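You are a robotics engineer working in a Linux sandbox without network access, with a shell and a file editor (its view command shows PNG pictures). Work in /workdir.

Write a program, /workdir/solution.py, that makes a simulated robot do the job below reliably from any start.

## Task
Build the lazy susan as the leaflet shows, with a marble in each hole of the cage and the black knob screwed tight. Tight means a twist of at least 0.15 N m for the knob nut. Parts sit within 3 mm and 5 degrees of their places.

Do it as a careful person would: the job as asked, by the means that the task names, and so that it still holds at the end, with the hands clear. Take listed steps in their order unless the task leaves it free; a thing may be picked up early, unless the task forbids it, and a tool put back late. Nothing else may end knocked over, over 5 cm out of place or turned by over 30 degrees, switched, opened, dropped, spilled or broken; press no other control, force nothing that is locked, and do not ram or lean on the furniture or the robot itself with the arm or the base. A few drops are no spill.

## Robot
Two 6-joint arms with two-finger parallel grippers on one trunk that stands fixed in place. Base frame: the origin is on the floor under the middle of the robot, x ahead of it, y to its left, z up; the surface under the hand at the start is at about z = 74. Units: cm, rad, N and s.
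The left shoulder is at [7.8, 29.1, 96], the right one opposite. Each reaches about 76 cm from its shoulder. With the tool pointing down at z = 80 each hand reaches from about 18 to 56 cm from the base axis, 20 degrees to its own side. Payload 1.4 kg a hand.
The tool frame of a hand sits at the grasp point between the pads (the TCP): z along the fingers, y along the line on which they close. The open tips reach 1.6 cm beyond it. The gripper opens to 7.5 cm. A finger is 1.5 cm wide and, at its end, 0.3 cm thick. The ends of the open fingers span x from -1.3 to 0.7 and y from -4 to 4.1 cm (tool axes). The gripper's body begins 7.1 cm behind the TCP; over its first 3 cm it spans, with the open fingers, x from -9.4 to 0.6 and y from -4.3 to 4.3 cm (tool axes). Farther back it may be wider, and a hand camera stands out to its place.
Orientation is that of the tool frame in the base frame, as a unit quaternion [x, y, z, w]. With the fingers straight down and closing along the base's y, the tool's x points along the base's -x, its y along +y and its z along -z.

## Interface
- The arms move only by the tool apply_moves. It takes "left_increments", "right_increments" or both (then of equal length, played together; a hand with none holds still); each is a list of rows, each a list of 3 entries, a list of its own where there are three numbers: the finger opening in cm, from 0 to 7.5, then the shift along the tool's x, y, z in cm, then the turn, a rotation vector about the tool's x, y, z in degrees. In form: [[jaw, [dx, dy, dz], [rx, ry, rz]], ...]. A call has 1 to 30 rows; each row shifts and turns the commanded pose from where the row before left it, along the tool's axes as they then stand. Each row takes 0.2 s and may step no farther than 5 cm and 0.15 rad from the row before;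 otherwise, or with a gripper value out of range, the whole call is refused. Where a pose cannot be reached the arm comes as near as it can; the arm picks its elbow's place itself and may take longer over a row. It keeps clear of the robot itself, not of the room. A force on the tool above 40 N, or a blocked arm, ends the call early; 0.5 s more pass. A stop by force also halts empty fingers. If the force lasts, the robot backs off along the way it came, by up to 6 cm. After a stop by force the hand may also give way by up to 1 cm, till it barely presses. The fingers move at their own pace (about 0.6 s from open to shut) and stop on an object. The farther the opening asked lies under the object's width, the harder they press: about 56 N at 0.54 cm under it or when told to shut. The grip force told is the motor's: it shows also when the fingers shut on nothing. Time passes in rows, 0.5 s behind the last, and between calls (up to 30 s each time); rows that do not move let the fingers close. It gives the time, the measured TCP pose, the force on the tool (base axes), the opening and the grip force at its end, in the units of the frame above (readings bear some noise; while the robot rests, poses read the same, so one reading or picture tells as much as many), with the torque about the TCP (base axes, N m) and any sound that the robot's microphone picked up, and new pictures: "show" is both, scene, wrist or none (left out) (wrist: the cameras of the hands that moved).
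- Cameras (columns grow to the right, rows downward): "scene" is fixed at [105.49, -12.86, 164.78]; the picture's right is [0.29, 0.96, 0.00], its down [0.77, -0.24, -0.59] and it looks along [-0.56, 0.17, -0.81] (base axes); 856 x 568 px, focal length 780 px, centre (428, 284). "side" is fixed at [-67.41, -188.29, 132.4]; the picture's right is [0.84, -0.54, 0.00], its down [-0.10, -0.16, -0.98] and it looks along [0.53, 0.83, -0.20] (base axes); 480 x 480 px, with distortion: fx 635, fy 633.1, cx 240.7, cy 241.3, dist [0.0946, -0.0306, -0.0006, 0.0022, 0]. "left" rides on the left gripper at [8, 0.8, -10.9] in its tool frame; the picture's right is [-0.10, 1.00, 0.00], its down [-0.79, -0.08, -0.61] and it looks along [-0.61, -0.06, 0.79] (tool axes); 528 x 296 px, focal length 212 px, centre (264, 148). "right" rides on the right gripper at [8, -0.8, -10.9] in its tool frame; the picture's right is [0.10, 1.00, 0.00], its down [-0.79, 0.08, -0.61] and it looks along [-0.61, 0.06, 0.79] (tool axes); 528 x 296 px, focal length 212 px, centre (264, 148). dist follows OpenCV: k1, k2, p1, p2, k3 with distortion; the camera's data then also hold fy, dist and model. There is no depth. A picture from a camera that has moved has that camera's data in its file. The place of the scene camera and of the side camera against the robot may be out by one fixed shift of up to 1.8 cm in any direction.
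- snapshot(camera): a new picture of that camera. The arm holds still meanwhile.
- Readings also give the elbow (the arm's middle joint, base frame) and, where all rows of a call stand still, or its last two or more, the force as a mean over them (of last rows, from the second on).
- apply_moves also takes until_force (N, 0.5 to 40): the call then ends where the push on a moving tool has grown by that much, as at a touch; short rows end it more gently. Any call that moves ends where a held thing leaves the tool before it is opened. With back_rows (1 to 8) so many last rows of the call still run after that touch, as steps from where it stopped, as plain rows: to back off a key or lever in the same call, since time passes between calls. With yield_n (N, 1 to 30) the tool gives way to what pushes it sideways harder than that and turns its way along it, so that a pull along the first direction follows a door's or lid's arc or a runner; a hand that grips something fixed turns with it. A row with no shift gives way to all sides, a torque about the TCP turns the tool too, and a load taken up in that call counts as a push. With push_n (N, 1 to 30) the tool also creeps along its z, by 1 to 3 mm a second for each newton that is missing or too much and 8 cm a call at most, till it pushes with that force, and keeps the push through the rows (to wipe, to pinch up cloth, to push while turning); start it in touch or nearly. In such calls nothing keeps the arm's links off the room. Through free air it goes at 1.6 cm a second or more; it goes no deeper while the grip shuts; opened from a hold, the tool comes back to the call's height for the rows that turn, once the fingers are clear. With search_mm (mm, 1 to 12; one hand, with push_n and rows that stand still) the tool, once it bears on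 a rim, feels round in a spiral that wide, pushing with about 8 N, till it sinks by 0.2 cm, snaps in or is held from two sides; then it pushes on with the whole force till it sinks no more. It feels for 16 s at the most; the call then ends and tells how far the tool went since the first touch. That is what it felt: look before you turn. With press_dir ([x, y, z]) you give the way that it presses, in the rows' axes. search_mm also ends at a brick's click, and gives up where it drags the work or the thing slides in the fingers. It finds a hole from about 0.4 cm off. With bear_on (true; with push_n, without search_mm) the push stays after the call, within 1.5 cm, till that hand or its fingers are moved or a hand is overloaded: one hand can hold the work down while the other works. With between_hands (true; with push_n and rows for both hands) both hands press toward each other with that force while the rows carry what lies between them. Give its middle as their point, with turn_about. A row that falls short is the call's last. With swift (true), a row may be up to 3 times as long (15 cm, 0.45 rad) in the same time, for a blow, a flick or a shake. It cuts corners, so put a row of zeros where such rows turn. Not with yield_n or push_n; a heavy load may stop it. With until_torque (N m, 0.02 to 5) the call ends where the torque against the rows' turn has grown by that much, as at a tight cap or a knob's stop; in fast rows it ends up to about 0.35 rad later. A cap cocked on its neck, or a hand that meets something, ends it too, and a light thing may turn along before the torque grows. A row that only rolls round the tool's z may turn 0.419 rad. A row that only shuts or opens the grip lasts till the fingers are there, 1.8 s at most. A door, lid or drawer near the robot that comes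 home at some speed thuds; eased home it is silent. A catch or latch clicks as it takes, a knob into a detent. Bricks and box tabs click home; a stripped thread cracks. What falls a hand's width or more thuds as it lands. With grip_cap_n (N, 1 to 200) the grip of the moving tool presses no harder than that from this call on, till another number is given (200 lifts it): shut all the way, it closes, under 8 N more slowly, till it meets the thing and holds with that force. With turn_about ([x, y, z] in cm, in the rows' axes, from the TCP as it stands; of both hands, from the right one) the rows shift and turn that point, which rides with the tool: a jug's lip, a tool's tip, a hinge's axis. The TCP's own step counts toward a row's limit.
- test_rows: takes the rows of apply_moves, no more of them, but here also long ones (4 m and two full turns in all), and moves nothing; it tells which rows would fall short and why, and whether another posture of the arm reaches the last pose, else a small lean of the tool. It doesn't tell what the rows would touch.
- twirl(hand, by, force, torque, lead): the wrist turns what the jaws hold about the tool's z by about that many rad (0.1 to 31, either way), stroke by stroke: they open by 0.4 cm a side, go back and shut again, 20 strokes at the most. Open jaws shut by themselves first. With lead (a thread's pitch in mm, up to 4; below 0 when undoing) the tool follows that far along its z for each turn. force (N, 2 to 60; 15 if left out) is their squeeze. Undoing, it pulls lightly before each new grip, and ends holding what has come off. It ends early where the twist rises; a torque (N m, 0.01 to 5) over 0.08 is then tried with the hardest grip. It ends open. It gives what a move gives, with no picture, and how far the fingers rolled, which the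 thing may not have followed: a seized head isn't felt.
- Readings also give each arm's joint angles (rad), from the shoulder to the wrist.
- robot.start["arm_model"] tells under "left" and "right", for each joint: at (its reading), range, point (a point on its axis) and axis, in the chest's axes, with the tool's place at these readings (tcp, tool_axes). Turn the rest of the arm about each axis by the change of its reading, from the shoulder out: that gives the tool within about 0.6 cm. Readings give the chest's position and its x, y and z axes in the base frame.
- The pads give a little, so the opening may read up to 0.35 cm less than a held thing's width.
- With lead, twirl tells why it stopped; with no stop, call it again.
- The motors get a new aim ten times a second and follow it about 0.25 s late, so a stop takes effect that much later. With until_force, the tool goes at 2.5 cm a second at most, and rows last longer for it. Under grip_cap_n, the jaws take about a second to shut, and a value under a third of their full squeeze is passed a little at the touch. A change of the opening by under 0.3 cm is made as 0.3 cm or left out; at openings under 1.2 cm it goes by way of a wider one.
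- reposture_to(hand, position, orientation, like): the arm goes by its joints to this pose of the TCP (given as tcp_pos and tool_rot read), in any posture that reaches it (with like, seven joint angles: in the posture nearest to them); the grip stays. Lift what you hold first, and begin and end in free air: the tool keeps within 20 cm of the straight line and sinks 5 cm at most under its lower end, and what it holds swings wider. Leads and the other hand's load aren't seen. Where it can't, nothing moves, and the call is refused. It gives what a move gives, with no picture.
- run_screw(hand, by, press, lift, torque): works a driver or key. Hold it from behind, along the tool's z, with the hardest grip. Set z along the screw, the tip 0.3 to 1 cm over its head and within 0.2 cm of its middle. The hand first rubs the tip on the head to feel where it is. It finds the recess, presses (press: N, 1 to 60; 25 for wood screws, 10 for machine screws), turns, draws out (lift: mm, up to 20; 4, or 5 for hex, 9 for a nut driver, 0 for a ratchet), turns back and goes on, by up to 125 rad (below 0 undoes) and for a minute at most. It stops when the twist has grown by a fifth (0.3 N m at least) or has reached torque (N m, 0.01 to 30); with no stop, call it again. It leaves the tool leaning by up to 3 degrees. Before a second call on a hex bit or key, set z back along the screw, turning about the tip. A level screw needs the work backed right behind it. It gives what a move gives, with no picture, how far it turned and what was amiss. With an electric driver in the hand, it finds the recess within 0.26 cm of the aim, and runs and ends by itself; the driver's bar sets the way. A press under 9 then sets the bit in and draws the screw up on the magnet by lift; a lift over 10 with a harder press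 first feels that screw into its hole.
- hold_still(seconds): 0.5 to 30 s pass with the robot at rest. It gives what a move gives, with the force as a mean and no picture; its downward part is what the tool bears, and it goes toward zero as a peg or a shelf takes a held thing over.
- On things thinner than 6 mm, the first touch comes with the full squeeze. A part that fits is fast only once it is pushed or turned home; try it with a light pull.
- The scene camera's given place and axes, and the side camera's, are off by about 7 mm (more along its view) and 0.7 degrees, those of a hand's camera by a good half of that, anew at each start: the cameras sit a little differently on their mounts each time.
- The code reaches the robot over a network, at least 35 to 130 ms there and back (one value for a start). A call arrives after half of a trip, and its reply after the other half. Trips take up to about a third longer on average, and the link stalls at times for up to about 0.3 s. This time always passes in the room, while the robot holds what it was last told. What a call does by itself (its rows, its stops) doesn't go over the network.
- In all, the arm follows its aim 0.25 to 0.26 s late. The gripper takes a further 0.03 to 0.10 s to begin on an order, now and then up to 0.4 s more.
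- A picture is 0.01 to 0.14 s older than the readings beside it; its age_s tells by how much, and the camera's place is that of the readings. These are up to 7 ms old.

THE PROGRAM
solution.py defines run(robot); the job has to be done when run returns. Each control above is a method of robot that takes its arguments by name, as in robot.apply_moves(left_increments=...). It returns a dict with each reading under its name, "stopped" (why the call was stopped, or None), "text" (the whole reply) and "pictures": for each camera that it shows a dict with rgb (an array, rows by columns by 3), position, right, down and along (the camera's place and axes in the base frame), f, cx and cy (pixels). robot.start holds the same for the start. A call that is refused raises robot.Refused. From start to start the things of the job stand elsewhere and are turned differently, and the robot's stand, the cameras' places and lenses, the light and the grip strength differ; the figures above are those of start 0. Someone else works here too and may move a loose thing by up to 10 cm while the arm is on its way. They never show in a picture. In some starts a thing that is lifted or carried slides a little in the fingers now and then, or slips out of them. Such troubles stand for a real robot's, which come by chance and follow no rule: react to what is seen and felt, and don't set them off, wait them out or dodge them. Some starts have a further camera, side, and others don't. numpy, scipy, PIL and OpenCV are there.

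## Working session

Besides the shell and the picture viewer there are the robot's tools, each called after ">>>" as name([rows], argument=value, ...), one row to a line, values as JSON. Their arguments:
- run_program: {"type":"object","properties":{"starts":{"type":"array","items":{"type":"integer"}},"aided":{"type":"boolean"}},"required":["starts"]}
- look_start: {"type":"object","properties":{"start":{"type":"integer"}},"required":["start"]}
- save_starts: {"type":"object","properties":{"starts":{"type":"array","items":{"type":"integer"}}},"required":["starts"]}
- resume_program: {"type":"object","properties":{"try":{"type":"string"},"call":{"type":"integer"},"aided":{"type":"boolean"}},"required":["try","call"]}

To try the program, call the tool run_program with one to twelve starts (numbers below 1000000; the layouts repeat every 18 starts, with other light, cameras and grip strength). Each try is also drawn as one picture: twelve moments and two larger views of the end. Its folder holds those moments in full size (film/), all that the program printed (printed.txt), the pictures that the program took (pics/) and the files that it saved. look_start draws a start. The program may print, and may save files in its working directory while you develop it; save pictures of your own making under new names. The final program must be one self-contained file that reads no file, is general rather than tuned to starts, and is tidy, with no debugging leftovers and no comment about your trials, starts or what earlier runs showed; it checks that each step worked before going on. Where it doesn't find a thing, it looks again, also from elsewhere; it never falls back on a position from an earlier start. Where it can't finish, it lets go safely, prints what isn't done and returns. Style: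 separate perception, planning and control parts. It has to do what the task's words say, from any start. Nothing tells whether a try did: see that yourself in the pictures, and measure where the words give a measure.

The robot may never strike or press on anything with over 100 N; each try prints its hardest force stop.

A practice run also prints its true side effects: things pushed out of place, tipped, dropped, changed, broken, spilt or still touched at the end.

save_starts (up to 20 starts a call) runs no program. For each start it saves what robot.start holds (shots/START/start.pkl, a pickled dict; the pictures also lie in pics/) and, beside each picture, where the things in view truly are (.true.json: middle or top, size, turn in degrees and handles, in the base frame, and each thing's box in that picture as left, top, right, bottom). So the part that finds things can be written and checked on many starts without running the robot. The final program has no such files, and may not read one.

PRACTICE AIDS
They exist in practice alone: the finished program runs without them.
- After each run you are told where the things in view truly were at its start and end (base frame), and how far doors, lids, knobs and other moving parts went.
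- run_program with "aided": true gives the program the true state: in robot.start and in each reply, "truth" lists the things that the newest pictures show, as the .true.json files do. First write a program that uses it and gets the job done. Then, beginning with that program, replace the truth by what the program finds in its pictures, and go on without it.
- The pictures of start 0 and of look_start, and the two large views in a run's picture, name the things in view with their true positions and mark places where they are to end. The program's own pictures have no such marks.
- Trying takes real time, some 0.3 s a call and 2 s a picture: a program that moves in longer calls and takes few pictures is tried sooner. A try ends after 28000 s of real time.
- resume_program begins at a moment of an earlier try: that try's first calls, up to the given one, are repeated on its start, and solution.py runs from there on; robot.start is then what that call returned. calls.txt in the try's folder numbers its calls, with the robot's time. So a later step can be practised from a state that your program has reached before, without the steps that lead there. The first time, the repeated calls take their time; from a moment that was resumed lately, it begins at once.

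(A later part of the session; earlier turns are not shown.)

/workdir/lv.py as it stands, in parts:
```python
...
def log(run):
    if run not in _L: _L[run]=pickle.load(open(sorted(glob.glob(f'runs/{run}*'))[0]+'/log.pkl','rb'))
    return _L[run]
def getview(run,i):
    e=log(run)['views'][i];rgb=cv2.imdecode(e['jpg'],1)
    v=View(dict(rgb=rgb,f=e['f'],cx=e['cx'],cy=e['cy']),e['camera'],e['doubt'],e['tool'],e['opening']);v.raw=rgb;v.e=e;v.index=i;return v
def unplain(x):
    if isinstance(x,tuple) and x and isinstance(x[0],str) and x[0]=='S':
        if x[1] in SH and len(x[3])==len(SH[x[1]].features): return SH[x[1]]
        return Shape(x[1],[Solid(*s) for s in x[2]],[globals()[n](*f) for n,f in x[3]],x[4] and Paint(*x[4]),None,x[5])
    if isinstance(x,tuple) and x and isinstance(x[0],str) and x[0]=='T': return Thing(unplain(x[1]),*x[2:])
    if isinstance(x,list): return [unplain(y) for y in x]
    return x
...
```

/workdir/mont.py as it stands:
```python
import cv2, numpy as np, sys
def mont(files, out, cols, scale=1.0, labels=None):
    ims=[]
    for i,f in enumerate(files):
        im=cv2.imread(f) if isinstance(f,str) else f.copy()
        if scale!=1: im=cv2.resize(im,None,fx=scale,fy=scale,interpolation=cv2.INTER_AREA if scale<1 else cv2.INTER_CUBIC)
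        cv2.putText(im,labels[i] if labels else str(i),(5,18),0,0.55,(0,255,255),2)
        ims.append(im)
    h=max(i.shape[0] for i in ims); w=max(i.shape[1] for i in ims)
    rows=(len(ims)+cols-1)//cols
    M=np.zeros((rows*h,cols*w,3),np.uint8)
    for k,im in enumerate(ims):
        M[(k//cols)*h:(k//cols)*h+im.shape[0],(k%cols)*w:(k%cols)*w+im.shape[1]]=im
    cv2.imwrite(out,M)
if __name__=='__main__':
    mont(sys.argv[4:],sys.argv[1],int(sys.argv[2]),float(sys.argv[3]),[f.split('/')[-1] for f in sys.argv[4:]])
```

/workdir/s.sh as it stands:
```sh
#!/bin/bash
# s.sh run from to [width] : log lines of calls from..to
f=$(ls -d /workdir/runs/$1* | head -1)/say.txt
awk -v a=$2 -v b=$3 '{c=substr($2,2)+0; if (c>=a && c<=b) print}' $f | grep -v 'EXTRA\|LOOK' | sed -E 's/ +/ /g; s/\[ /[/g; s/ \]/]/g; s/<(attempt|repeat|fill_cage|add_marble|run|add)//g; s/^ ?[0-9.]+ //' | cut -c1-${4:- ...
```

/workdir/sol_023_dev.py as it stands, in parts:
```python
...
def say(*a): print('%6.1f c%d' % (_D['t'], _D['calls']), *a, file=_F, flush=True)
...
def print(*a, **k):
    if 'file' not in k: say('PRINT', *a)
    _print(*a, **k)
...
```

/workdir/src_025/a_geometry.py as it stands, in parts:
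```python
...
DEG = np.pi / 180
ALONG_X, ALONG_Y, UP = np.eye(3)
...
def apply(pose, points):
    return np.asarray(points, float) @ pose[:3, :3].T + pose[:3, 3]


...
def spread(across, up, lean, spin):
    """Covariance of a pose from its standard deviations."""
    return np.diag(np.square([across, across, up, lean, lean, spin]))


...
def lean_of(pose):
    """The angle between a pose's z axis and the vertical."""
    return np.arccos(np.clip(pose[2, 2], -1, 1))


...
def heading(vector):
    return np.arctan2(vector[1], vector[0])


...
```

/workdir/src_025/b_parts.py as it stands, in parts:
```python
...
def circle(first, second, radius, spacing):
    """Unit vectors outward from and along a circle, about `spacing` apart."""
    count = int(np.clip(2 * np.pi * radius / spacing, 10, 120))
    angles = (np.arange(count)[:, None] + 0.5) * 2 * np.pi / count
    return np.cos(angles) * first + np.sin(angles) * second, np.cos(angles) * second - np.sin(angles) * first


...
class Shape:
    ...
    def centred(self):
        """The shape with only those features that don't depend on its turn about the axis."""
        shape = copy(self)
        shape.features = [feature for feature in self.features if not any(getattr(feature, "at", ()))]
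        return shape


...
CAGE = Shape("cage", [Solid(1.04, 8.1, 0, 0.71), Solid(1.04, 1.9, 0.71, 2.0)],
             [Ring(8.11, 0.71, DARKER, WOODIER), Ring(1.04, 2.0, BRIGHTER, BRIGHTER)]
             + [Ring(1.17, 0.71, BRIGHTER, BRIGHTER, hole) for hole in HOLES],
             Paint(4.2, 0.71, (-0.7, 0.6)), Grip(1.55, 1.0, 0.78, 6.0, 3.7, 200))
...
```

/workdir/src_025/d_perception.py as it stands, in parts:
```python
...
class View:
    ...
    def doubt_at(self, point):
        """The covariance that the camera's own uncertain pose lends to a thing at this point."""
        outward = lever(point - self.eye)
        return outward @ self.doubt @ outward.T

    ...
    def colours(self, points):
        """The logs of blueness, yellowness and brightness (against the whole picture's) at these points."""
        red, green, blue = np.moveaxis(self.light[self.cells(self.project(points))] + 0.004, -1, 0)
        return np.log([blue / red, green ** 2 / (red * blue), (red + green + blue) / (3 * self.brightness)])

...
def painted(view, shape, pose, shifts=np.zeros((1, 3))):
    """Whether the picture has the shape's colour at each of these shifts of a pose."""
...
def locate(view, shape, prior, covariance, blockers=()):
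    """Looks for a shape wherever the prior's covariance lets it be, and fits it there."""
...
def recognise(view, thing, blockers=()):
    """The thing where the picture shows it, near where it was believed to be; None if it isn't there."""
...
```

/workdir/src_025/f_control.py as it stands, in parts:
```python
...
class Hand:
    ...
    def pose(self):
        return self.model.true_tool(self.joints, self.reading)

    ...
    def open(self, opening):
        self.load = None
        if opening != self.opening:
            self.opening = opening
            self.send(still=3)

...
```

>>> run_program(starts=[2016,2017,2018,2019,2020,2021,2022,2023,2027,2028,2029,2030])

```text
start 2016: the program ran to its end; ended at 1243 s after 721 calls; force stops 0; side effects: none; picture: runs/026_start2016/film.png
truly, at the start (base frame, cm): turntable base middle [58.5, 1.1, 78.8], turned 116.0 degrees; bush middle [65.5, -37.0, 77.3], turned -90.0 degrees; marble cage middle [62.0, -25.0, 75.6], turned -90.0 degrees; marble middle [39.0, -21.0, 75.1], turned -37.0 degrees; marble middle [50.5, -24.8, 75.9], turned 180.0 degrees; marble middle [46.9, -29.3, 76.2], turned 177.0 degrees; marble middle [46.3, -8.0, 75.1], turned -118.0 degrees; marble middle [45.7, -20.0, 75.9], turned 170.0 degrees; marble middle [37.2, -30.7, 75.1], turned 83.0 degrees; turntable top middle [54.4, 31.0, 76.2], turned -80.0 degrees; thick washer middle [58.0, -37.0, 75.0], turned -90.0 degrees; knob nut middle [44.1, -36.5, 76.6], turned 71.0 degrees; yellow t-shirt middle [51.7, -58.7, 76.3], its own corners (two of the hem, then the upper outer ends) [[53.7, -67.5, 74.2], [59.6, -60.5, 75.5], [60.5, -53.1, 75.1], [41.6, -62.1, 74.1]], the middle of its top edge [55.0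, -47.9, 75.4], 24% lying open; turntable tray middle [54.4, 31.0, 74.7], turned -80.0 degrees; marble tray middle [56.5, -28.5, 75.0], turned -90.0 degrees
truly, at the end (base frame, cm): turntable base middle [31.8, 0.2, 78.8], turned 115.0 degrees; bush middle [31.8, 0.3, 78.7], turned -32.0 degrees; marble cage middle [31.9, 0.3, 77.0], turned -44.0 degrees; marble middle [36.3, -4.0, 77.1], turned -13.0 degrees; marble middle [27.4, 4.8, 77.1], turned -127.0 degrees; marble middle [26.0, -1.3, 77.1], turned -166.0 degrees; marble middle [33.3, 6.3, 77.1], turned -111.0 degrees; marble middle [37.9, 2.1, 77.1], turned 163.0 degrees; marble middle [30.4, -5.7, 77.1], turned 147.0 degrees; turntable top middle [31.8, 0.4, 79.8], turned -133.0 degrees; thick washer middle [31.9, 0.3, 81.9], turned -61.0 degrees; knob nut middle [31.8, 0.2, 84.4], turned 126.0 degrees; turntable tray middle [54.4, 31.0, 74.7], turned -80.0 degrees; marble tray middle [56.5, -28.5, 75.0], turned -90.0 degrees; yellow t-shirt middle [51.7, -58.7, 76.3], its own corners (two of the hem, then the upper outer ends) [[53.7, -67.5, 74.2], [59.6, -60.5, 75.5], [60.5, -53.1, 75.1], [41.6, -62.1, 74.1]], the middle of its top edge [55.0, -47.9, 75.4], 24% lying open
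The lazy susan is built.

start 2017: the program ran to its end; ended at 1220 s after 744 calls; force stops 0; side effects: none; picture: runs/026_start2017/film.png
truly, at the start (base frame, cm): turntable base middle [57.0, -15.5, 78.8], turned -13.0 degrees; bush middle [65.5, -52.0, 77.3], turned -90.0 degrees; marble cage middle [62.0, -40.0, 75.6], turned -90.0 degrees; marble middle [46.5, -34.7, 76.2], turned 140.0 degrees; marble middle [50.5, -39.8, 75.9], turned 180.0 degrees; marble middle [26.8, -47.5, 75.1], turned -53.0 degrees; marble middle [39.6, -31.2, 75.1], turned 158.0 degrees; marble middle [27.0, -34.2, 75.1], turned 49.0 degrees; marble middle [45.6, -46.5, 76.2], turned 98.0 degrees; turntable top middle [54.4, 12.7, 76.2], turned -94.0 degrees; thick washer middle [58.0, -52.0, 75.0], turned -90.0 degrees; knob nut middle [41.5, -57.1, 76.0], turned 119.0 degrees; turntable tray middle [54.4, 12.7, 74.7], turned -94.0 degrees; marble tray middle [56.5, -43.5, 75.0], turned -90.0 degrees; yellow t-shirt middle [51.7, -73.7, 76.3], its own corners (two of the hem, then the upper outer ends) [[53.7, -82.5, 74.2], [59.6, -75.5, 75.5], [60.5, -68.1, 75.1], [41.6, -77.1, 74.1]], the middle of its top edge [55.0, -62.9, 75.4], 24% lying open
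truly, at the end (base frame, cm): turntable base middle [30.5, -5.0, 78.8], turned -14.0 degrees; bush middle [30.5, -5.0, 78.7], turned -28.0 degrees; marble cage middle [30.6, -4.9, 77.0], turned -35.0 degrees; marble middle [25.4, -1.3, 77.1], turned 156.0 degrees; marble middle [31.1, 1.4, 77.1], turned -132.0 degrees; marble middle [30.0, -11.0, 77.1], turned -19.0 degrees; marble middle [35.6, -8.6, 77.1], turned -171.0 degrees; marble middle [25.0, -7.5, 77.1], turned 95.0 degrees; marble middle [36.2, -2.3, 77.1], turned 179.0 degrees; turntable top middle [30.5, -4.9, 79.8], turned -131.0 degrees; thick washer middle [30.5, -5.0, 81.9], turned -23.0 degrees; knob nut middle [30.5, -5.0, 84.4], turned -66.0 degrees; marble tray middle [56.5, -43.5, 75.0], turned -90.0 degrees; turntable tray middle [54.4, 12.7, 74.7], turned -94.0 degrees
The lazy susan is built.

start 2018: the program ran to its end; ended at 1298 s after 781 calls; force stops 0; side effects: none; picture: runs/026_start2018/film.png
truly, at the start (base frame, cm): turntable base middle [54.6, -2.6, 78.8], turned 75.0 degrees; bush middle [65.5, -42.0, 77.3], turned -90.0 degrees; marble cage middle [62.0, -30.0, 75.6], turned -90.0 degrees; marble middle [50.5, -29.8, 75.9], turned 26.0 degrees; marble middle [34.3, -21.1, 75.1], turned 138.0 degrees; marble middle [44.0, -36.3, 76.2], turned -2.0 degrees; marble middle [45.7, -25.0, 75.9], turned 180.0 degrees; marble middle [45.7, -29.8, 75.9], turned 60.0 degrees; marble middle [43.9, -42.3, 75.7], turned -169.0 degrees; turntable top middle [54.3, 26.8, 76.2], turned -84.0 degrees; thick washer middle [58.0, -42.0, 75.0], turned -90.0 degrees; knob nut middle [25.7, -32.9, 76.0], turned -84.0 degrees; turntable tray middle [54.3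, 26.8, 74.7], turned -84.0 degrees; yellow t-shirt middle [51.7, -63.7, 76.3], its own corners (two of the hem, then the upper outer ends) [[53.7, -72.5, 74.2], [59.6, -65.5, 75.5], [60.5, -58.1, 75.1], [41.6, -67.1, 74.1]], the middle of its top edge [55.0, -52.9, 75.4], 24% lying open; marble tray middle [56.5, -33.5, 75.0], turned -90.0 degrees
truly, at the end (base frame, cm): turntable base middle [30.0, 1.4, 78.8], turned 74.0 degrees; bush middle [30.0, 1.4, 78.7], turned -26.0 degrees; marble cage middle [30.0, 1.5, 77.0], turned -38.0 degrees; marble middle [25.0, 5.3, 77.1], turned 41.0 degrees; marble middle [35.8, 3.9, 77.1], turned 138.0 degrees; marble middle [24.3, -0.9, 77.1], turned 35.0 degrees; marble middle [30.9, 7.6, 77.1], turned 167.0 degrees; marble middle [35.0, -2.2, 77.1], turned 75.0 degrees; marble middle [29.1, -4.7, 77.1], turned -103.0 degrees; turntable top middle [29.9, 1.5, 79.8], turned -130.0 degrees; thick washer middle [30.0, 1.4, 81.9], turned -24.0 degrees; knob nut middle [30.0, 1.4, 84.4], turned -36.0 degrees; turntable tray middle [54.3, 26.8, 74.7], turned -84.0 degrees; marble tray middle [56.5, -33.5, 75.0], turned -90.0 degrees
Trying again: the cage slipped out of the fingers.
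The lazy susan is built.

start 2019: the program ran to its end; ended at 1344 s after 792 calls; force stops 1, the hardest at 49 N; side effects: none; picture: runs/026_start2019/film.png
truly, at the start (base frame, cm): turntable base middle [54.8, 4.0, 78.8], turned -92.0 degrees; bush middle [65.5, -32.0, 77.3], turned -90.0 degrees; marble cage middle [62.0, -20.0, 75.6], turned -90.0 degrees; marble middle [48.3, -6.1, 75.1], turned 22.0 degrees; marble middle [39.0, -21.1, 75.1], turned 83.0 degrees; marble middle [34.7, -27.4, 75.1], turned 162.0 degrees; marble middle [49.8, -20.2, 76.2], turned -67.0 degrees; marble middle [45.7, -19.8, 75.9], turned 180.0 degrees; marble middle [52.0, -31.4, 75.7], turned 81.0 degrees; turntable top middle [54.9, 34.2, 76.2], turned -90.0 degrees; thick washer middle [58.0, -32.0, 75.0], turned -90.0 degrees; knob nut middle [43.8, -31.5, 76.6], turned -10.0 degrees; yellow t-shirt middle [51.7, -53.7, 76.3], its own corners (two of the hem, then the upper outer ends) [[53.7, -62.5, 74.2], [59.6, -55.5, 75.5], [60.5, -48.1, 75.1], [41.6, -57.1, 74.1]], the middle of its top edge [55.0, -42.9, 75.4], 24% lying open; turntable tray middle [54.9, 34.2, 74.7], turned -90.0 degrees; marble tray middle [56.5, -23.5, 75.0], turned -90.0 degrees
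truly, at the end (base frame, cm): turntable base middle [32.0, 0.4, 78.8], turned -91.0 degrees; bush middle [32.1, 0.5, 78.7], turned -37.0 degrees; marble cage middle [32.1, 0.5, 77.0], turned -54.0 degrees; marble middle [25.9, 0.0, 77.1], turned 55.0 degrees; marble middle [35.7, -4.4, 77.1], turned 100.0 degrees; marble middle [34.6, 6.3, 77.1], turned -151.0 degrees; marble middle [28.4, 5.5, 77.1], turned -67.0 degrees; marble middle [38.4, 1.1, 77.1], turned -160.0 degrees; marble middle [29.5, -5.3, 77.1], turned 146.0 degrees; turntable top middle [32.0, 0.5, 79.8], turned -150.0 degrees; thick washer middle [32.1, 0.5, 81.9], turned -37.0 degrees; knob nut middle [32.0, 0.4, 84.4], turned 33.0 degrees; turntable tray middle [54.8, 34.6, 74.7], turned -90.0 degrees; marble tray middle [56.5, -23.5, 75.0], turned -90.0 degrees; yellow t-shirt middle [51.7, -53.7, 76.3], its own corners (two of the hem, then the upper outer ends) [[53.7, -62.5, 74.2], [59.6, -55.5, 75.5], [60.5, -48.1, 75.1], [41.6, -57.1, 74.1]], the middle of its top edge [55.0, -42.9, 75.4], 24% lying open
truly, parts that move: brown carton back bottom flap turns from 90 (shut) to 0 (open) degrees: 0 at the start, 0 to 0 on the way, 0 at the end
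Trying again: the left arm stopped: stopped in row 1 (left hand): the force on the tool passed its limit at 49 N (the readings are from after the stop); the commanded pose is now the measured one.
The lazy susan is built.

start 2020: the program ran to its end; ended at 1289 s after 763 calls; force stops 0; side effects: none; picture: runs/026_start2020/film.png
truly, at the start (base frame, cm): turntable base middle [57.5, -4.9, 78.8], turned -87.0 degrees; bush middle [65.5, -42.0, 77.3], turned -90.0 degrees; marble cage middle [62.0, -30.0, 75.6], turned -90.0 degrees; marble middle [50.5, -25.0, 75.9], turned 180.0 degrees; marble middle [50.5, -29.8, 75.9], turned 180.0 degrees; marble middle [31.3, -34.4, 75.1], turned -133.0 degrees; marble middle [39.7, -28.3, 75.1], turned 171.0 degrees; marble middle [45.7, -25.0, 75.9], turned 17.0 degrees; marble middle [48.2, -47.4, 75.1], turned 77.0 degrees; turntable top middle [54.9, 27.2, 76.2], turned -84.0 degrees; thick washer middle [58.0, -42.0, 75.0], turned -90.0 degrees; knob nut middle [43.9, -39.1, 76.6], turned -5.0 degrees; yellow t-shirt middle [51.7, -63.7, 76.3], its own corners (two of the hem, then the upper outer ends) [[53.7, -72.5, 74.2], [59.6, -65.5, 75.5], [60.5, -58.1, 75.1], [41.6, -67.1, 74.1]], the middle of its top edge [55.0, -52.9, 75.4], 24% lying open; turntable tray middle [54.9, 27.2, 74.7], turned -84.0 degrees; marble tray middle [56.5, -33.5, 75.0], turned -90.0 degrees
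truly, at the end (base frame, cm): turntable base middle [28.5, -1.8, 78.8], turned -87.0 degrees; bush middle [28.5, -1.8, 78.7], turned -27.0 degrees; marble cage middle [28.5, -1.7, 77.0], turned -41.0 degrees; marble middle [29.7, 4.4, 77.1], turned -179.0 degrees; marble middle [33.2, -5.7, 77.1], turned -140.0 degrees; marble middle [23.9, 2.3, 77.1], turned -65.0 degrees; marble middle [27.4, -7.7, 77.1], turned -119.0 degrees; marble middle [34.4, 0.2, 77.1], turned 5.0 degrees; marble middle [22.6, -3.8, 77.1], turned -175.0 degrees; turntable top middle [28.5, -1.7, 79.8], turned -134.0 degrees; thick washer middle [28.5, -1.8, 81.9], turned -26.0 degrees; knob nut middle [28.5, -1.8, 84.4], turned 59.0 degrees; turntable tray middle [54.9, 27.1, 74.7], turned -84.0 degrees; marble tray middle [56.5, -33.5, 75.0], turned -90.0 degrees; yellow t-shirt middle [51.7, -63.7, 76.3], its own corners (two of the hem, then the upper outer ends) [[53.7, -72.5, 74.2], [59.6, -65.5, 75.5], [60.5, -58.1, 75.1], [41.6, -67.1, 74.1]], the middle of its top edge [55.0, -52.9, 75.4], 24% lying open
Trying again: the fingers met something beside the marble.
Trying again: the fingers met something beside the marble.
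The lazy susan is built.

start 2021: the program ran to its end; ended at 1292 s after 777 calls; force stops 0; side effects: none; picture: runs/026_start2021/film.png
truly, at the start (base frame, cm): turntable base middle [50.6, -5.1, 78.8], turned 15.0 degrees; bush middle [65.5, -47.0, 77.3], turned -90.0 degrees; marble cage middle [62.0, -35.0, 75.6], turned -90.0 degrees; marble middle [39.6, -36.8, 75.1], turned 2.0 degrees; marble middle [50.5, -34.8, 75.9], turned 180.0 degrees; marble middle [52.1, -47.8, 75.7], turned -16.0 degrees; marble middle [40.2, -31.6, 75.1], turned -56.0 degrees; marble middle [50.9, -28.6, 76.2], turned -11.0 degrees; marble middle [45.8, -48.2, 75.7], turned -53.0 degrees; turntable top middle [54.7, 23.6, 76.2], turned -94.0 degrees; thick washer middle [58.0, -47.0, 75.0], turned -90.0 degrees; knob nut middle [23.6, -38.8, 76.0], turned 166.0 degrees; turntable tray middle [54.7, 23.6, 74.7], turned -94.0 degrees; yellow t-shirt middle [51.7, -68.7, 76.3], its own corners (two of the hem, then the upper outer ends) [[53.7, -77.5, 74.2], [59.6, -70.5, 75.5], [60.5, -63.1, 75.1], [41.6, -72.1, 74.1]], the middle of its top edge [55.0, -57.9, 75.4], 24% lying open; marble tray middle [56.5, -38.5, 75.0], turned -90.0 degrees
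truly, at the end (base frame, cm): turntable base middle [30.5, 2.3, 78.8], turned 14.0 degrees; bush middle [30.5, 2.3, 78.7], turned -24.0 degrees; marble cage middle [30.5, 2.4, 77.0], turned -33.0 degrees; marble middle [30.2, -3.8, 77.1], turned 14.0 degrees; marble middle [25.3, 5.6, 77.1], turned -111.0 degrees; marble middle [30.8, 8.7, 77.1], turned 69.0 degrees; marble middle [25.0, -0.6, 77.1], turned -6.0 degrees; marble middle [36.0, 5.1, 77.1], turned 6.0 degrees; marble middle [35.8, -1.0, 77.1], turned 60.0 degrees; turntable top middle [30.5, 2.3, 79.8], turned -137.0 degrees; thick washer middle [30.5, 2.3, 81.9], turned -21.0 degrees; knob nut middle [30.5, 2.3, 84.4], turned -98.0 degrees; marble tray middle [56.5, -38.5, 75.0], turned -90.0 degrees; turntable tray middle [54.7, 23.6, 74.7], turned -94.0 degrees
The lazy susan is built.

start 2022: the program ran to its end; ended at 1234 s after 733 calls; force stops 0; side effects: none; picture: runs/026_start2022/film.png
truly, at the start (base frame, cm): turntable base middle [48.9, -0.5, 78.8], turned 87.0 degrees; bush middle [65.5, -37.0, 77.3], turned -90.0 degrees; marble cage middle [62.0, -25.0, 75.6], turned -90.0 degrees; marble middle [47.2, -18.4, 76.2], turned 60.0 degrees; marble middle [39.5, -24.5, 75.1], turned 52.0 degrees; marble middle [43.7, -33.7, 75.7], turned -77.0 degrees; marble middle [39.4, -16.9, 75.1], turned -1.0 degrees; marble middle [45.7, -24.8, 75.9], turned 180.0 degrees; marble middle [50.8, -38.8, 75.7], turned 109.0 degrees; turntable top middle [54.4, 31.2, 76.2], turned -94.0 degrees; thick washer middle [58.0, -37.0, 75.0], turned -90.0 degrees; knob nut middle [36.1, -42.3, 76.0], turned -118.0 degrees; yellow t-shirt middle [51.7, -58.7, 76.3],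 its own corners (two of the hem, then the upper outer ends) [[53.7, -67.5, 74.2], [59.6, -60.5, 75.5], [60.5, -53.1, 75.1], [41.6, -62.1, 74.1]], the middle of its top edge [55.0, -47.9, 75.4], 24% lying open; turntable tray middle [54.4, 31.2, 74.7], turned -94.0 degrees; marble tray middle [56.5, -28.5, 75.0], turned -90.0 degrees
truly, at the end (base frame, cm): turntable base middle [30.9, 1.5, 78.8], turned 74.0 degrees; bush middle [30.9, 1.5, 78.7], turned -44.0 degrees; marble cage middle [31.0, 1.6, 77.0], turned -57.0 degrees; marble middle [27.5, 6.9, 77.1], turned 73.0 degrees; marble middle [37.3, 2.0, 77.1], turned 75.0 degrees; marble middle [28.1, -3.9, 77.1], turned -92.0 degrees; marble middle [33.8, 7.2, 77.1], turned 34.0 degrees; marble middle [34.5, -3.5, 77.1], turned -159.0 degrees; marble middle [24.8, 1.1, 77.1], turned 45.0 degrees; turntable top middle [30.9, 1.6, 79.8], turned -162.0 degrees; thick washer middle [30.9, 1.5, 81.9], turned -40.0 degrees; knob nut middle [30.9, 1.5, 84.4], turned -51.0 degrees; turntable tray middle [54.4, 31.2, 74.7], turned -94.0 degrees; marble tray middle [56.5, -28.5, 75.0], turned -90.0 degrees; yellow t-shirt middle [51.7, -58.7, 76.3], its own corners (two of the hem, then the upper outer ends) [[53.7, -67.5, 74.2], [59.6, -60.5, 75.5], [60.5, -53.1, 75.1], [41.6, -62.1, 74.1]], the middle of its top edge [55.0, -47.9, 75.4], 24% lying open
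Trying again: the knob is no longer where it was.
The lazy susan is built.

start 2023: the program ran to its end; ended at 1198 s after 709 calls; force stops 0; side effects: none; picture: runs/026_start2023/film.png
truly, at the start (base frame, cm): turntable base middle [59.2, 4.8, 78.8], turned -167.0 degrees; bush middle [65.5, -32.0, 77.3], turned -90.0 degrees; marble cage middle [62.0, -20.0, 75.6], turned -90.0 degrees; marble middle [50.5, -15.0, 75.9], turned 180.0 degrees; marble middle [50.5, -19.8, 75.9], turned 180.0 degrees; marble middle [50.5, -24.6, 75.9], turned 180.0 degrees; marble middle [46.0, -12.9, 76.2], turned -93.0 degrees; marble middle [39.3, -19.2, 75.1], turned 152.0 degrees; marble middle [39.5, -24.1, 75.1], turned -76.0 degrees; turntable top middle [56.7, 34.6, 76.2], turned -89.0 degrees; thick washer middle [58.0, -32.0, 75.0], turned -90.0 degrees; knob nut middle [45.8, -32.3, 76.6], turned 3.0 degrees; yellow t-shirt middle [51.7, -53.7, 76.3], its own corners (two of the hem, then the upper outer ends) [[53.7, -62.5, 74.2], [59.6, -55.5, 75.5], [60.5, -48.1, 75.1], [41.6, -57.1, 74.1]], the middle of its top edge [55.0, -42.9, 75.4], 24% lying open; turntable tray middle [56.7, 34.6, 74.7], turned -89.0 degrees; marble tray middle [56.5, -23.5, 75.0], turned -90.0 degrees
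truly, at the end (base frame, cm): turntable base middle [30.3, -1.2, 78.8], turned -169.0 degrees; bush middle [30.3, -1.2, 78.7], turned -36.0 degrees; marble cage middle [30.4, -1.1, 77.0], turned -52.0 degrees; marble middle [24.2, -2.2, 77.1], turned 161.0 degrees; marble middle [34.2, -5.9, 77.1], turned 174.0 degrees; marble middle [28.0, -6.8, 77.1], turned -172.0 degrees; marble middle [26.6, 3.8, 77.1], turned -58.0 degrees; marble middle [36.6, -0.2, 77.1], turned 178.0 degrees; marble middle [32.7, 4.6, 77.1], turned -34.0 degrees; turntable top middle [30.4, -1.2, 79.8], turned -152.0 degrees; thick washer middle [30.3, -1.2, 81.9], turned -56.0 degrees; knob nut middle [30.3, -1.2, 84.4], turned 13.0 degrees; turntable tray middle [56.7, 34.6, 74.7], turned -89.0 degrees; yellow t-shirt middle [51.7, -53.7, 76.3], its own corners (two of the hem, then the upper outer ends) [[53.7, -62.5, 74.2], [59.6, -55.5, 75.5], [60.5, -48.1, 75.1], [41.6, -57.1, 74.1]], the middle of its top edge [55.0, -42.9, 75.4], 24% lying open; marble tray middle [56.5, -23.5, 75.0], turned -90.0 degrees
truly, parts that move: brown carton back bottom flap turns from 90 (shut) to 0 (open) degrees: 0 at the start, 0 to 0 on the way, 0 at the end
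The lazy susan is built.

start 2027: the program ran to its end; ended at 1261 s after 745 calls; force stops 0; side effects: none; picture: runs/026_start2027/film.png
truly, at the start (base frame, cm): turntable base middle [58.7, -8.1, 78.8], turned 95.0 degrees; bush middle [65.5, -42.0, 77.3], turned -90.0 degrees; marble cage middle [62.0, -30.0, 75.6], turned -90.0 degrees; marble middle [49.7, -32.4, 76.2], turned -30.0 degrees; marble middle [45.2, -25.9, 76.2], turned 49.0 degrees; marble middle [51.5, -52.0, 75.1], turned -167.0 degrees; marble middle [39.1, -29.1, 75.1], turned -67.0 degrees; marble middle [39.4, -22.9, 75.1], turned 82.0 degrees; marble middle [31.5, -45.2, 75.1], turned -135.0 degrees; turntable top middle [54.0, 25.2, 76.2], turned -89.0 degrees; thick washer middle [58.0, -42.0, 75.0], turned -90.0 degrees; knob nut middle [39.6, -39.2, 76.0], turned -1.0 degrees; turntable tray middle [54.0, 25.2, 74.7], turned -89.0 degrees; marble tray middle [56.5, -33.5, 75.0], turned -90.0 degrees
truly, at the end (base frame, cm): turntable base middle [30.9, 0.4, 78.8], turned 95.0 degrees; bush middle [30.9, 0.5, 78.7], turned -26.0 degrees; marble cage middle [31.0, 0.5, 77.0], turned -39.0 degrees; marble middle [26.0, 4.3, 77.1], turned -36.0 degrees; marble middle [36.9, 2.8, 77.1], turned 89.0 degrees; marble middle [25.2, -1.7, 77.1], turned -68.0 degrees; marble middle [31.9, 6.7, 77.1], turned -14.0 degrees; marble middle [35.8, -3.5, 77.1], turned 111.0 degrees; marble middle [30.0, -5.6, 77.1], turned -45.0 degrees; turntable top middle [30.9, 0.5, 79.8], turned -134.0 degrees; thick washer middle [30.9, 0.5, 81.9], turned -26.0 degrees; knob nut middle [30.9, 0.4, 84.4], turned 156.0 degrees; turntable tray middle [54.0, 25.2, 74.7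], turned -89.0 degrees; marble tray middle [56.5, -33.5, 75.0], turned -90.0 degrees; yellow t-shirt middle [51.7, -63.7, 76.3], its own corners (two of the hem, then the upper outer ends) [[53.7, -72.5, 74.2], [59.6, -65.5, 75.5], [60.5, -58.1, 75.1], [41.6, -67.1, 74.1]], the middle of its top edge [55.3, -53.0, 75.4], 24% lying open
Trying again: the cage slipped out of the fingers.
The lazy susan is built.

start 2028: the program ran to its end; ended at 455 s after 272 calls; force stops 0; side effects: none; picture: runs/026_start2028/film.png
truly, at the start (base frame, cm): turntable base middle [53.7, 1.6, 78.8], turned -119.0 degrees; bush middle [65.5, -37.0, 77.3], turned -90.0 degrees; marble cage middle [62.0, -25.0, 75.6], turned -90.0 degrees; marble middle [45.9, -26.5, 76.2], turned -56.0 degrees; marble middle [39.9, -20.4, 75.1], turned -11.0 degrees; marble middle [47.5, -38.7, 75.7], turned 140.0 degrees; marble middle [50.5, -24.8, 75.9], turned 60.0 degrees; marble middle [53.5, -35.9, 75.7], turned -80.0 degrees; marble middle [36.3, -28.3, 75.1], turned 24.0 degrees; turntable top middle [55.4, 31.9, 76.2], turned -94.0 degrees; thick washer middle [58.0, -37.0, 75.0], turned -90.0 degrees; knob nut middle [39.5, -36.5, 76.0], turned -103.0 degrees; yellow t-shirt middle [51.7, -58.7, 76.3], its own corners (two of the hem, then the upper outer ends) [[53.7, -67.5, 74.2], [59.6, -60.5, 75.5], [60.5, -53.1, 75.1], [41.6, -62.1, 74.1]], the middle of its top edge [55.0, -47.9, 75.4], 24% lying open; turntable tray middle [55.4, 31.9, 74.7], turned -94.0 degrees; marble tray middle [56.5, -28.5, 75.0], turned -90.0 degrees
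truly, at the end (base frame, cm): turntable base middle [29.9, 1.7, 78.8], turned -119.0 degrees; bush middle [29.9, 1.7, 78.7], turned -29.0 degrees; marble cage middle [29.9, 1.7, 77.0], turned -42.0 degrees; marble middle [45.9, -26.5, 76.2], turned -56.0 degrees; marble middle [39.9, -20.4, 75.1], turned -11.0 degrees; marble middle [47.5, -38.7, 75.7], turned 140.0 degrees; marble middle [50.5, -24.8, 75.9], turned 60.0 degrees; marble middle [53.5, -35.9, 75.7], turned -80.0 degrees; marble middle [36.3, -28.3, 75.1], turned 24.0 degrees; turntable top middle [55.4, 31.9, 76.2], turned -94.0 degrees; thick washer middle [58.0, -37.0, 75.0], turned -90.0 degrees; knob nut middle [39.5, -36.5, 76.0], turned -103.0 degrees; marble tray middle [56.5, -28.5, 75.0], turned -90.0 degrees; turntable tray middle [55.4, 31.9, 74.7], turned -94.0 degrees; yellow t-shirt middle [51.7, -58.7, 76.3], its own corners (two of the hem, then the upper outer ends) [[53.7, -67.5, 74.2], [59.6, -60.5, 75.5], [60.5, -53.1, 75.1], [41.6, -62.1, 74.1]], the middle of its top edge [55.0, -47.9, 75.4], 24% lying open
Stopped: no cage is to be found within reach. Not done: the cage on the bush, a marble in each hole, the top on the marbles, the washer on the bolt, the knob screwed tight.

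start 2029: the program ran to its end; ended at 1198 s after 728 calls; force stops 0; side effects: none; picture: runs/026_start2029/film.png
truly, at the start (base frame, cm): turntable base middle [50.5, 0.2, 78.8], turned -21.0 degrees; bush middle [65.5, -37.0, 77.3], turned -90.0 degrees; marble cage middle [62.0, -25.0, 75.6], turned -90.0 degrees; marble middle [50.5, -20.0, 75.9], turned -180.0 degrees; marble middle [39.8, -16.2, 75.1], turned 140.0 degrees; marble middle [44.3, -28.2, 76.2], turned -108.0 degrees; marble middle [48.7, -10.3, 75.1], turned -6.0 degrees; marble middle [39.4, -26.5, 75.1], turned -95.0 degrees; marble middle [35.5, -30.9, 75.1], turned -141.0 degrees; turntable top middle [55.0, 27.0, 76.2], turned -88.0 degrees; thick washer middle [58.0, -37.0, 75.0], turned -90.0 degrees; knob nut middle [51.4, -37.0, 76.6], turned 20.0 degrees; yellow t-shirt middle [51.7, -58.7, 76.3], its own corners (two of the hem, then the upper outer ends) [[53.7, -67.5, 74.2], [59.6, -60.5, 75.5], [60.5, -53.1, 75.1], [41.6, -62.1, 74.1]], the middle of its top edge [55.0, -47.9, 75.4], 24% lying open; turntable tray middle [55.0, 27.0, 74.7], turned -88.0 degrees; marble tray middle [56.5, -28.5, 75.0], turned -90.0 degrees
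truly, at the end (base frame, cm): turntable base middle [29.1, 2.0, 78.8], turned -21.0 degrees; bush middle [29.2, 2.0, 78.7], turned -30.0 degrees; marble cage middle [29.2, 2.1, 77.0], turned -42.0 degrees; marble middle [24.5, 6.1, 77.1], turned -179.0 degrees; marble middle [33.8, -2.1, 77.1], turned 171.0 degrees; marble middle [35.2, 4.0, 77.1], turned -46.0 degrees; marble middle [23.2, 0.2, 77.1], turned -120.0 degrees; marble middle [30.5, 8.1, 77.1], turned -61.0 degrees; marble middle [28.0, -4.0, 77.1], turned -74.0 degrees; turntable top middle [29.2, 2.1, 79.8], turned -135.0 degrees; thick washer middle [29.2, 2.0, 81.9], turned -59.0 degrees; knob nut middle [29.1, 2.0, 84.4], turned 42.0 degrees; marble tray middle [56.5, -28.5, 75.0], turned -90.0 degrees; turntable tray middle [55.0, 27.0, 74.7], turned -88.0 degrees; yellow t-shirt middle [51.7, -58.7, 76.3], its own corners (two of the hem, then the upper outer ends) [[53.7, -67.5, 74.2], [59.6, -60.5, 75.5], [60.5, -53.1, 75.1], [41.6, -62.1, 74.1]], the middle of its top edge [55.0, -47.9, 75.4], 24% lying open
The lazy susan is built.

start 2030: the program ran to its end; ended at 1202 s after 721 calls; force stops 0; side effects: none; picture: runs/026_start2030/film.png
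truly, at the start (base frame, cm): turntable base middle [54.3, -11.7, 78.8], turned -1.0 degrees; bush middle [65.5, -47.0, 77.3], turned -90.0 degrees; marble cage middle [62.0, -35.0, 75.6], turned -90.0 degrees; marble middle [39.4, -28.2, 75.1], turned -153.0 degrees; marble middle [48.7, -28.9, 76.2], turned 113.0 degrees; marble middle [32.5, -38.9, 75.1], turned -158.0 degrees; marble middle [39.6, -33.0, 75.1], turned 42.0 degrees; marble middle [48.2, -34.0, 76.2], turned -144.0 degrees; marble middle [32.4, -43.8, 75.1], turned -68.0 degrees; turntable top middle [52.5, 13.8, 76.2], turned -87.0 degrees; thick washer middle [58.0, -47.0, 75.0], turned -90.0 degrees; knob nut middle [47.4, -44.9, 76.6], turned -88.0 degrees; turntable tray middle [52.5, 13.8, 74.7], turned -87.0 degrees; yellow t-shirt middle [51.7, -68.7, 76.3], its own corners (two of the hem, then the upper outer ends) [[53.7, -77.5, 74.2], [59.6, -70.5, 75.5], [60.5, -63.1, 75.1], [41.6, -72.1, 74.1]], the middle of its top edge [55.0, -57.9, 75.4], 24% lying open
truly, at the end (base frame, cm): turntable base middle [28.2, -2.8, 78.8], turned -1.0 degrees; bush middle [28.2, -2.7, 78.7], turned -26.0 degrees; marble cage middle [28.2, -2.7, 77.0], turned -36.0 degrees; marble middle [34.0, -0.2, 77.1], turned -171.0 degrees; marble middle [23.3, 1.0, 77.1], turned -114.0 degrees; marble middle [27.6, -8.9, 77.1], turned -128.0 degrees; marble middle [28.9, 3.5, 77.1], turned 85.0 degrees; marble middle [33.2, -6.3, 77.1], turned -95.0 degrees; marble middle [22.5, -5.2, 77.1], turned -4.0 degrees; turntable top middle [28.1, -2.7, 79.8], turned -124.0 degrees; thick washer middle [28.2, -2.8, 81.9], turned -25.0 degrees; knob nut middle [28.2, -2.8, 84.4], turned 31.0 degrees; marble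 tray middle [56.5, -38.5, 75.0], turned -90.0 degrees; turntable tray middle [52.5, 13.8, 74.7], turned -87.0 degrees
The lazy susan is built.
```

```bash
cd /workdir; f() { sed 's/ lag \[[^]]*\]//; s/ sd \[[^]]*\]//; s/ Tz [-0-9.]*//; s/stops so far.*//'; }; for r in 2018 2027 2019; do n=$(grep -m1 'PRINT Try' runs/026_start$r/say.txt | awk '{print substr($2,2)}'); echo == $r; ./s.sh 026_start$r $((n-4)) $n 140 | grep -v PRINT | f; grep -m1 EXTRA runs/026_start$r/say.txt | cut -c1-90; done; grep -n 'LOOK.*attempt<repeat<add' runs/026_start2028/say.txt | cut -c1-80
```

```text
== 2018
c192 . r advance<grasp<fetch n 3 p [61.78 -29.68 77.27] yt 0 23 F [-11.5 0.2 2.9] w 5.95 
c193 . r advance<grasp<fetch n 2 p [62.09 -29.69 77.23] yt 0 24 F [-12.7 0.5 3.5] w 5.95 
c194 . r shut<grasp<fetch n 3 p [62.17 -29.71 77.25] yt 0 24 F [-6.7 0.5 3.6] w 3.71 
c195 . r move<fetch n 6 p [61.95 -29.68 78.9] yt 0 23 F [1.1 0.7 -5.2] w 3.71 
c196 . r travel<line_up<thread n 20 p [61.34 -28.42 87.37] yt 2 24 F [-12. -1.4 -1.6] w 0.0 stopped in row 
 344.8 c196 EXTRA stopped in row 4 (right hand): the held thing left the tool; the command
== 2027
c180 . r advance<grasp<fetch n 4 p [60.4 -30.61 77.64] yt -1 20 F [-11.1 0.4 0.1] w 6.0 
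c181 . r advance<grasp<fetch n 3 p [60.85 -30.64 77.22] yt -1 20 F [1.8 0.1 2.] w 6.0 
c182 . r shut<grasp<fetch n 3 p [60.84 -30.6 77.21] yt -1 20 F [5.5 -0.6 2.3] w 3.7 
c183 . r move<fetch n 6 p [60.76 -30.63 78.96] yt -1 20 F [1.1 -0.3 -4.5] w 3.7 
c184 . r travel<line_up<thread n 20 p [56.46 -27.42 87.19] yt 3 19 F [5. 0.6 0.4] w 0.0 stopped in row 5 (r
 328.4 c184 EXTRA stopped in row 5 (right hand): the held thing left the tool; the command
== 2019
c385 . l advance<grasp<fetch n 4 p [53.51 34.01 79.14] yt 5 7 F [-7.5 -0.8 1.4] w 6.49 
c386 . l advance<grasp<fetch n 4 p [53.68 33.97 78.37] yt 5 7 F [-5.9 -0.8 1.9] w 6.49 
c387 . l advance<grasp<fetch n 3 p [53.79 34.02 77.87] yt 5 7 F [-8.4 -1.2 2.1] w 6.49 
c388 . l shut<grasp<fetch n 3 p [53.8 34.02 77.76] yt 5 7 F [-7.3 -0.4 0.6] w 4.33 
c389 . l move<fetch n 6 p [53.62 34.31 77.79] yt 5 7 F [2.3 2.2 1.2] w 4.36 
 665.4 c389 EXTRA stops so far: 1, the hardest at 49 N | stopped in row 1 (left hand): the
304: 295.9 c166 LOOK 47 right attempt<repeat<add
396: 379.9 c236 LOOK 54 right attempt<repeat<add
```

```bash
cd /workdir && cat > t8.py <<'E'
from lv import *
run='026_start2028';L=log(run);v=getview(run,54)
fs=[unplain(a) for j,n,a,k,r in L['fits'] if j==54]
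g=fs[0][0]._replace(shape=CAGE);bl=fs[0][1];print(g.pose[:3,3],heading(g.pose[:3,0])/DEG)
for sig in (0.5,3):
    cov=spread(0.1,0.35,sig*DEG,10*DEG)+v.doubt_at(g.pose[:3,3])
    rough=locate(v,CAGE.centred(),g.pose,cov,bl);print(sig,'rough',rough.pose[:3,3],lean_of(rough.pose)/DEG,rough.support)
    r=recognise(v,g._replace(covariance=spread(0.1,0.35,sig*DEG,10*DEG)),bl);print(r and (r.support,r.pose[:3,3]))
    print(painted(v,CAGE,g.pose), v.colours(apply(g.pose,4.2*circle(ALONG_X,ALONG_Y,1,.5)[0]+.71*UP)).round(2)[0])
E
python t8.py; n=$(grep -m1 'PRINT Try' runs/026_start2022/say.txt | awk '{print substr($2,2)}'); ./s.sh 026_start2022 $((n-3)) $((n+10)) 140 | grep 'FIT' | sed 's/ sd \[[^]]*\]//'; python - <<'E'
import subprocess,re
L=[l for l in open('runs/026_start2022/say.txt') if 'FIT' in l and 'knob NONE' in l];j=L[0].split()[3];print(j)
subprocess.run(f'python lv.py 026_start2028 f528 2 54 026_start2022:{j}',shell=True)
E
```

```text
[29.77  1.01 76.08] 17.97350403410036
0.5 rough [29.89  1.21 76.21] 0.32395022703726056 1.0
None
[False] [-0.76 -0.74 -0.78 -0.76 -0.8  -0.78 -0.78 -0.82 -0.78 -0.77 -0.75 -0.76]
3 rough [29.89  1.21 76.21] 0.3467455638195304 1.0
None
[False] [-0.76 -0.74 -0.78 -0.76 -0.8  -0.78 -0.78 -0.82 -0.78 -0.77 -0.75 -0.76]
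c482 FIT 91 find_again knob [35.56 -42.49 74.09] sup 1.00 0.0s
c484 FIT 92 recognise knob NONE
c488 FIT 93 scan knob [31.3 -34.28 74.03] sup 1.00 0.0s
c488 FIT 93 find_again knob [31.3 -34.28 74.03] sup 1.00 0.0s
c490 FIT 94 find_again knob [31.35 -34.13 74.01] sup 1.00 0.0s
c492 FIT 95 recognise knob [31.3 -34.11 73.95] sup 1.00 0.0s
92
```

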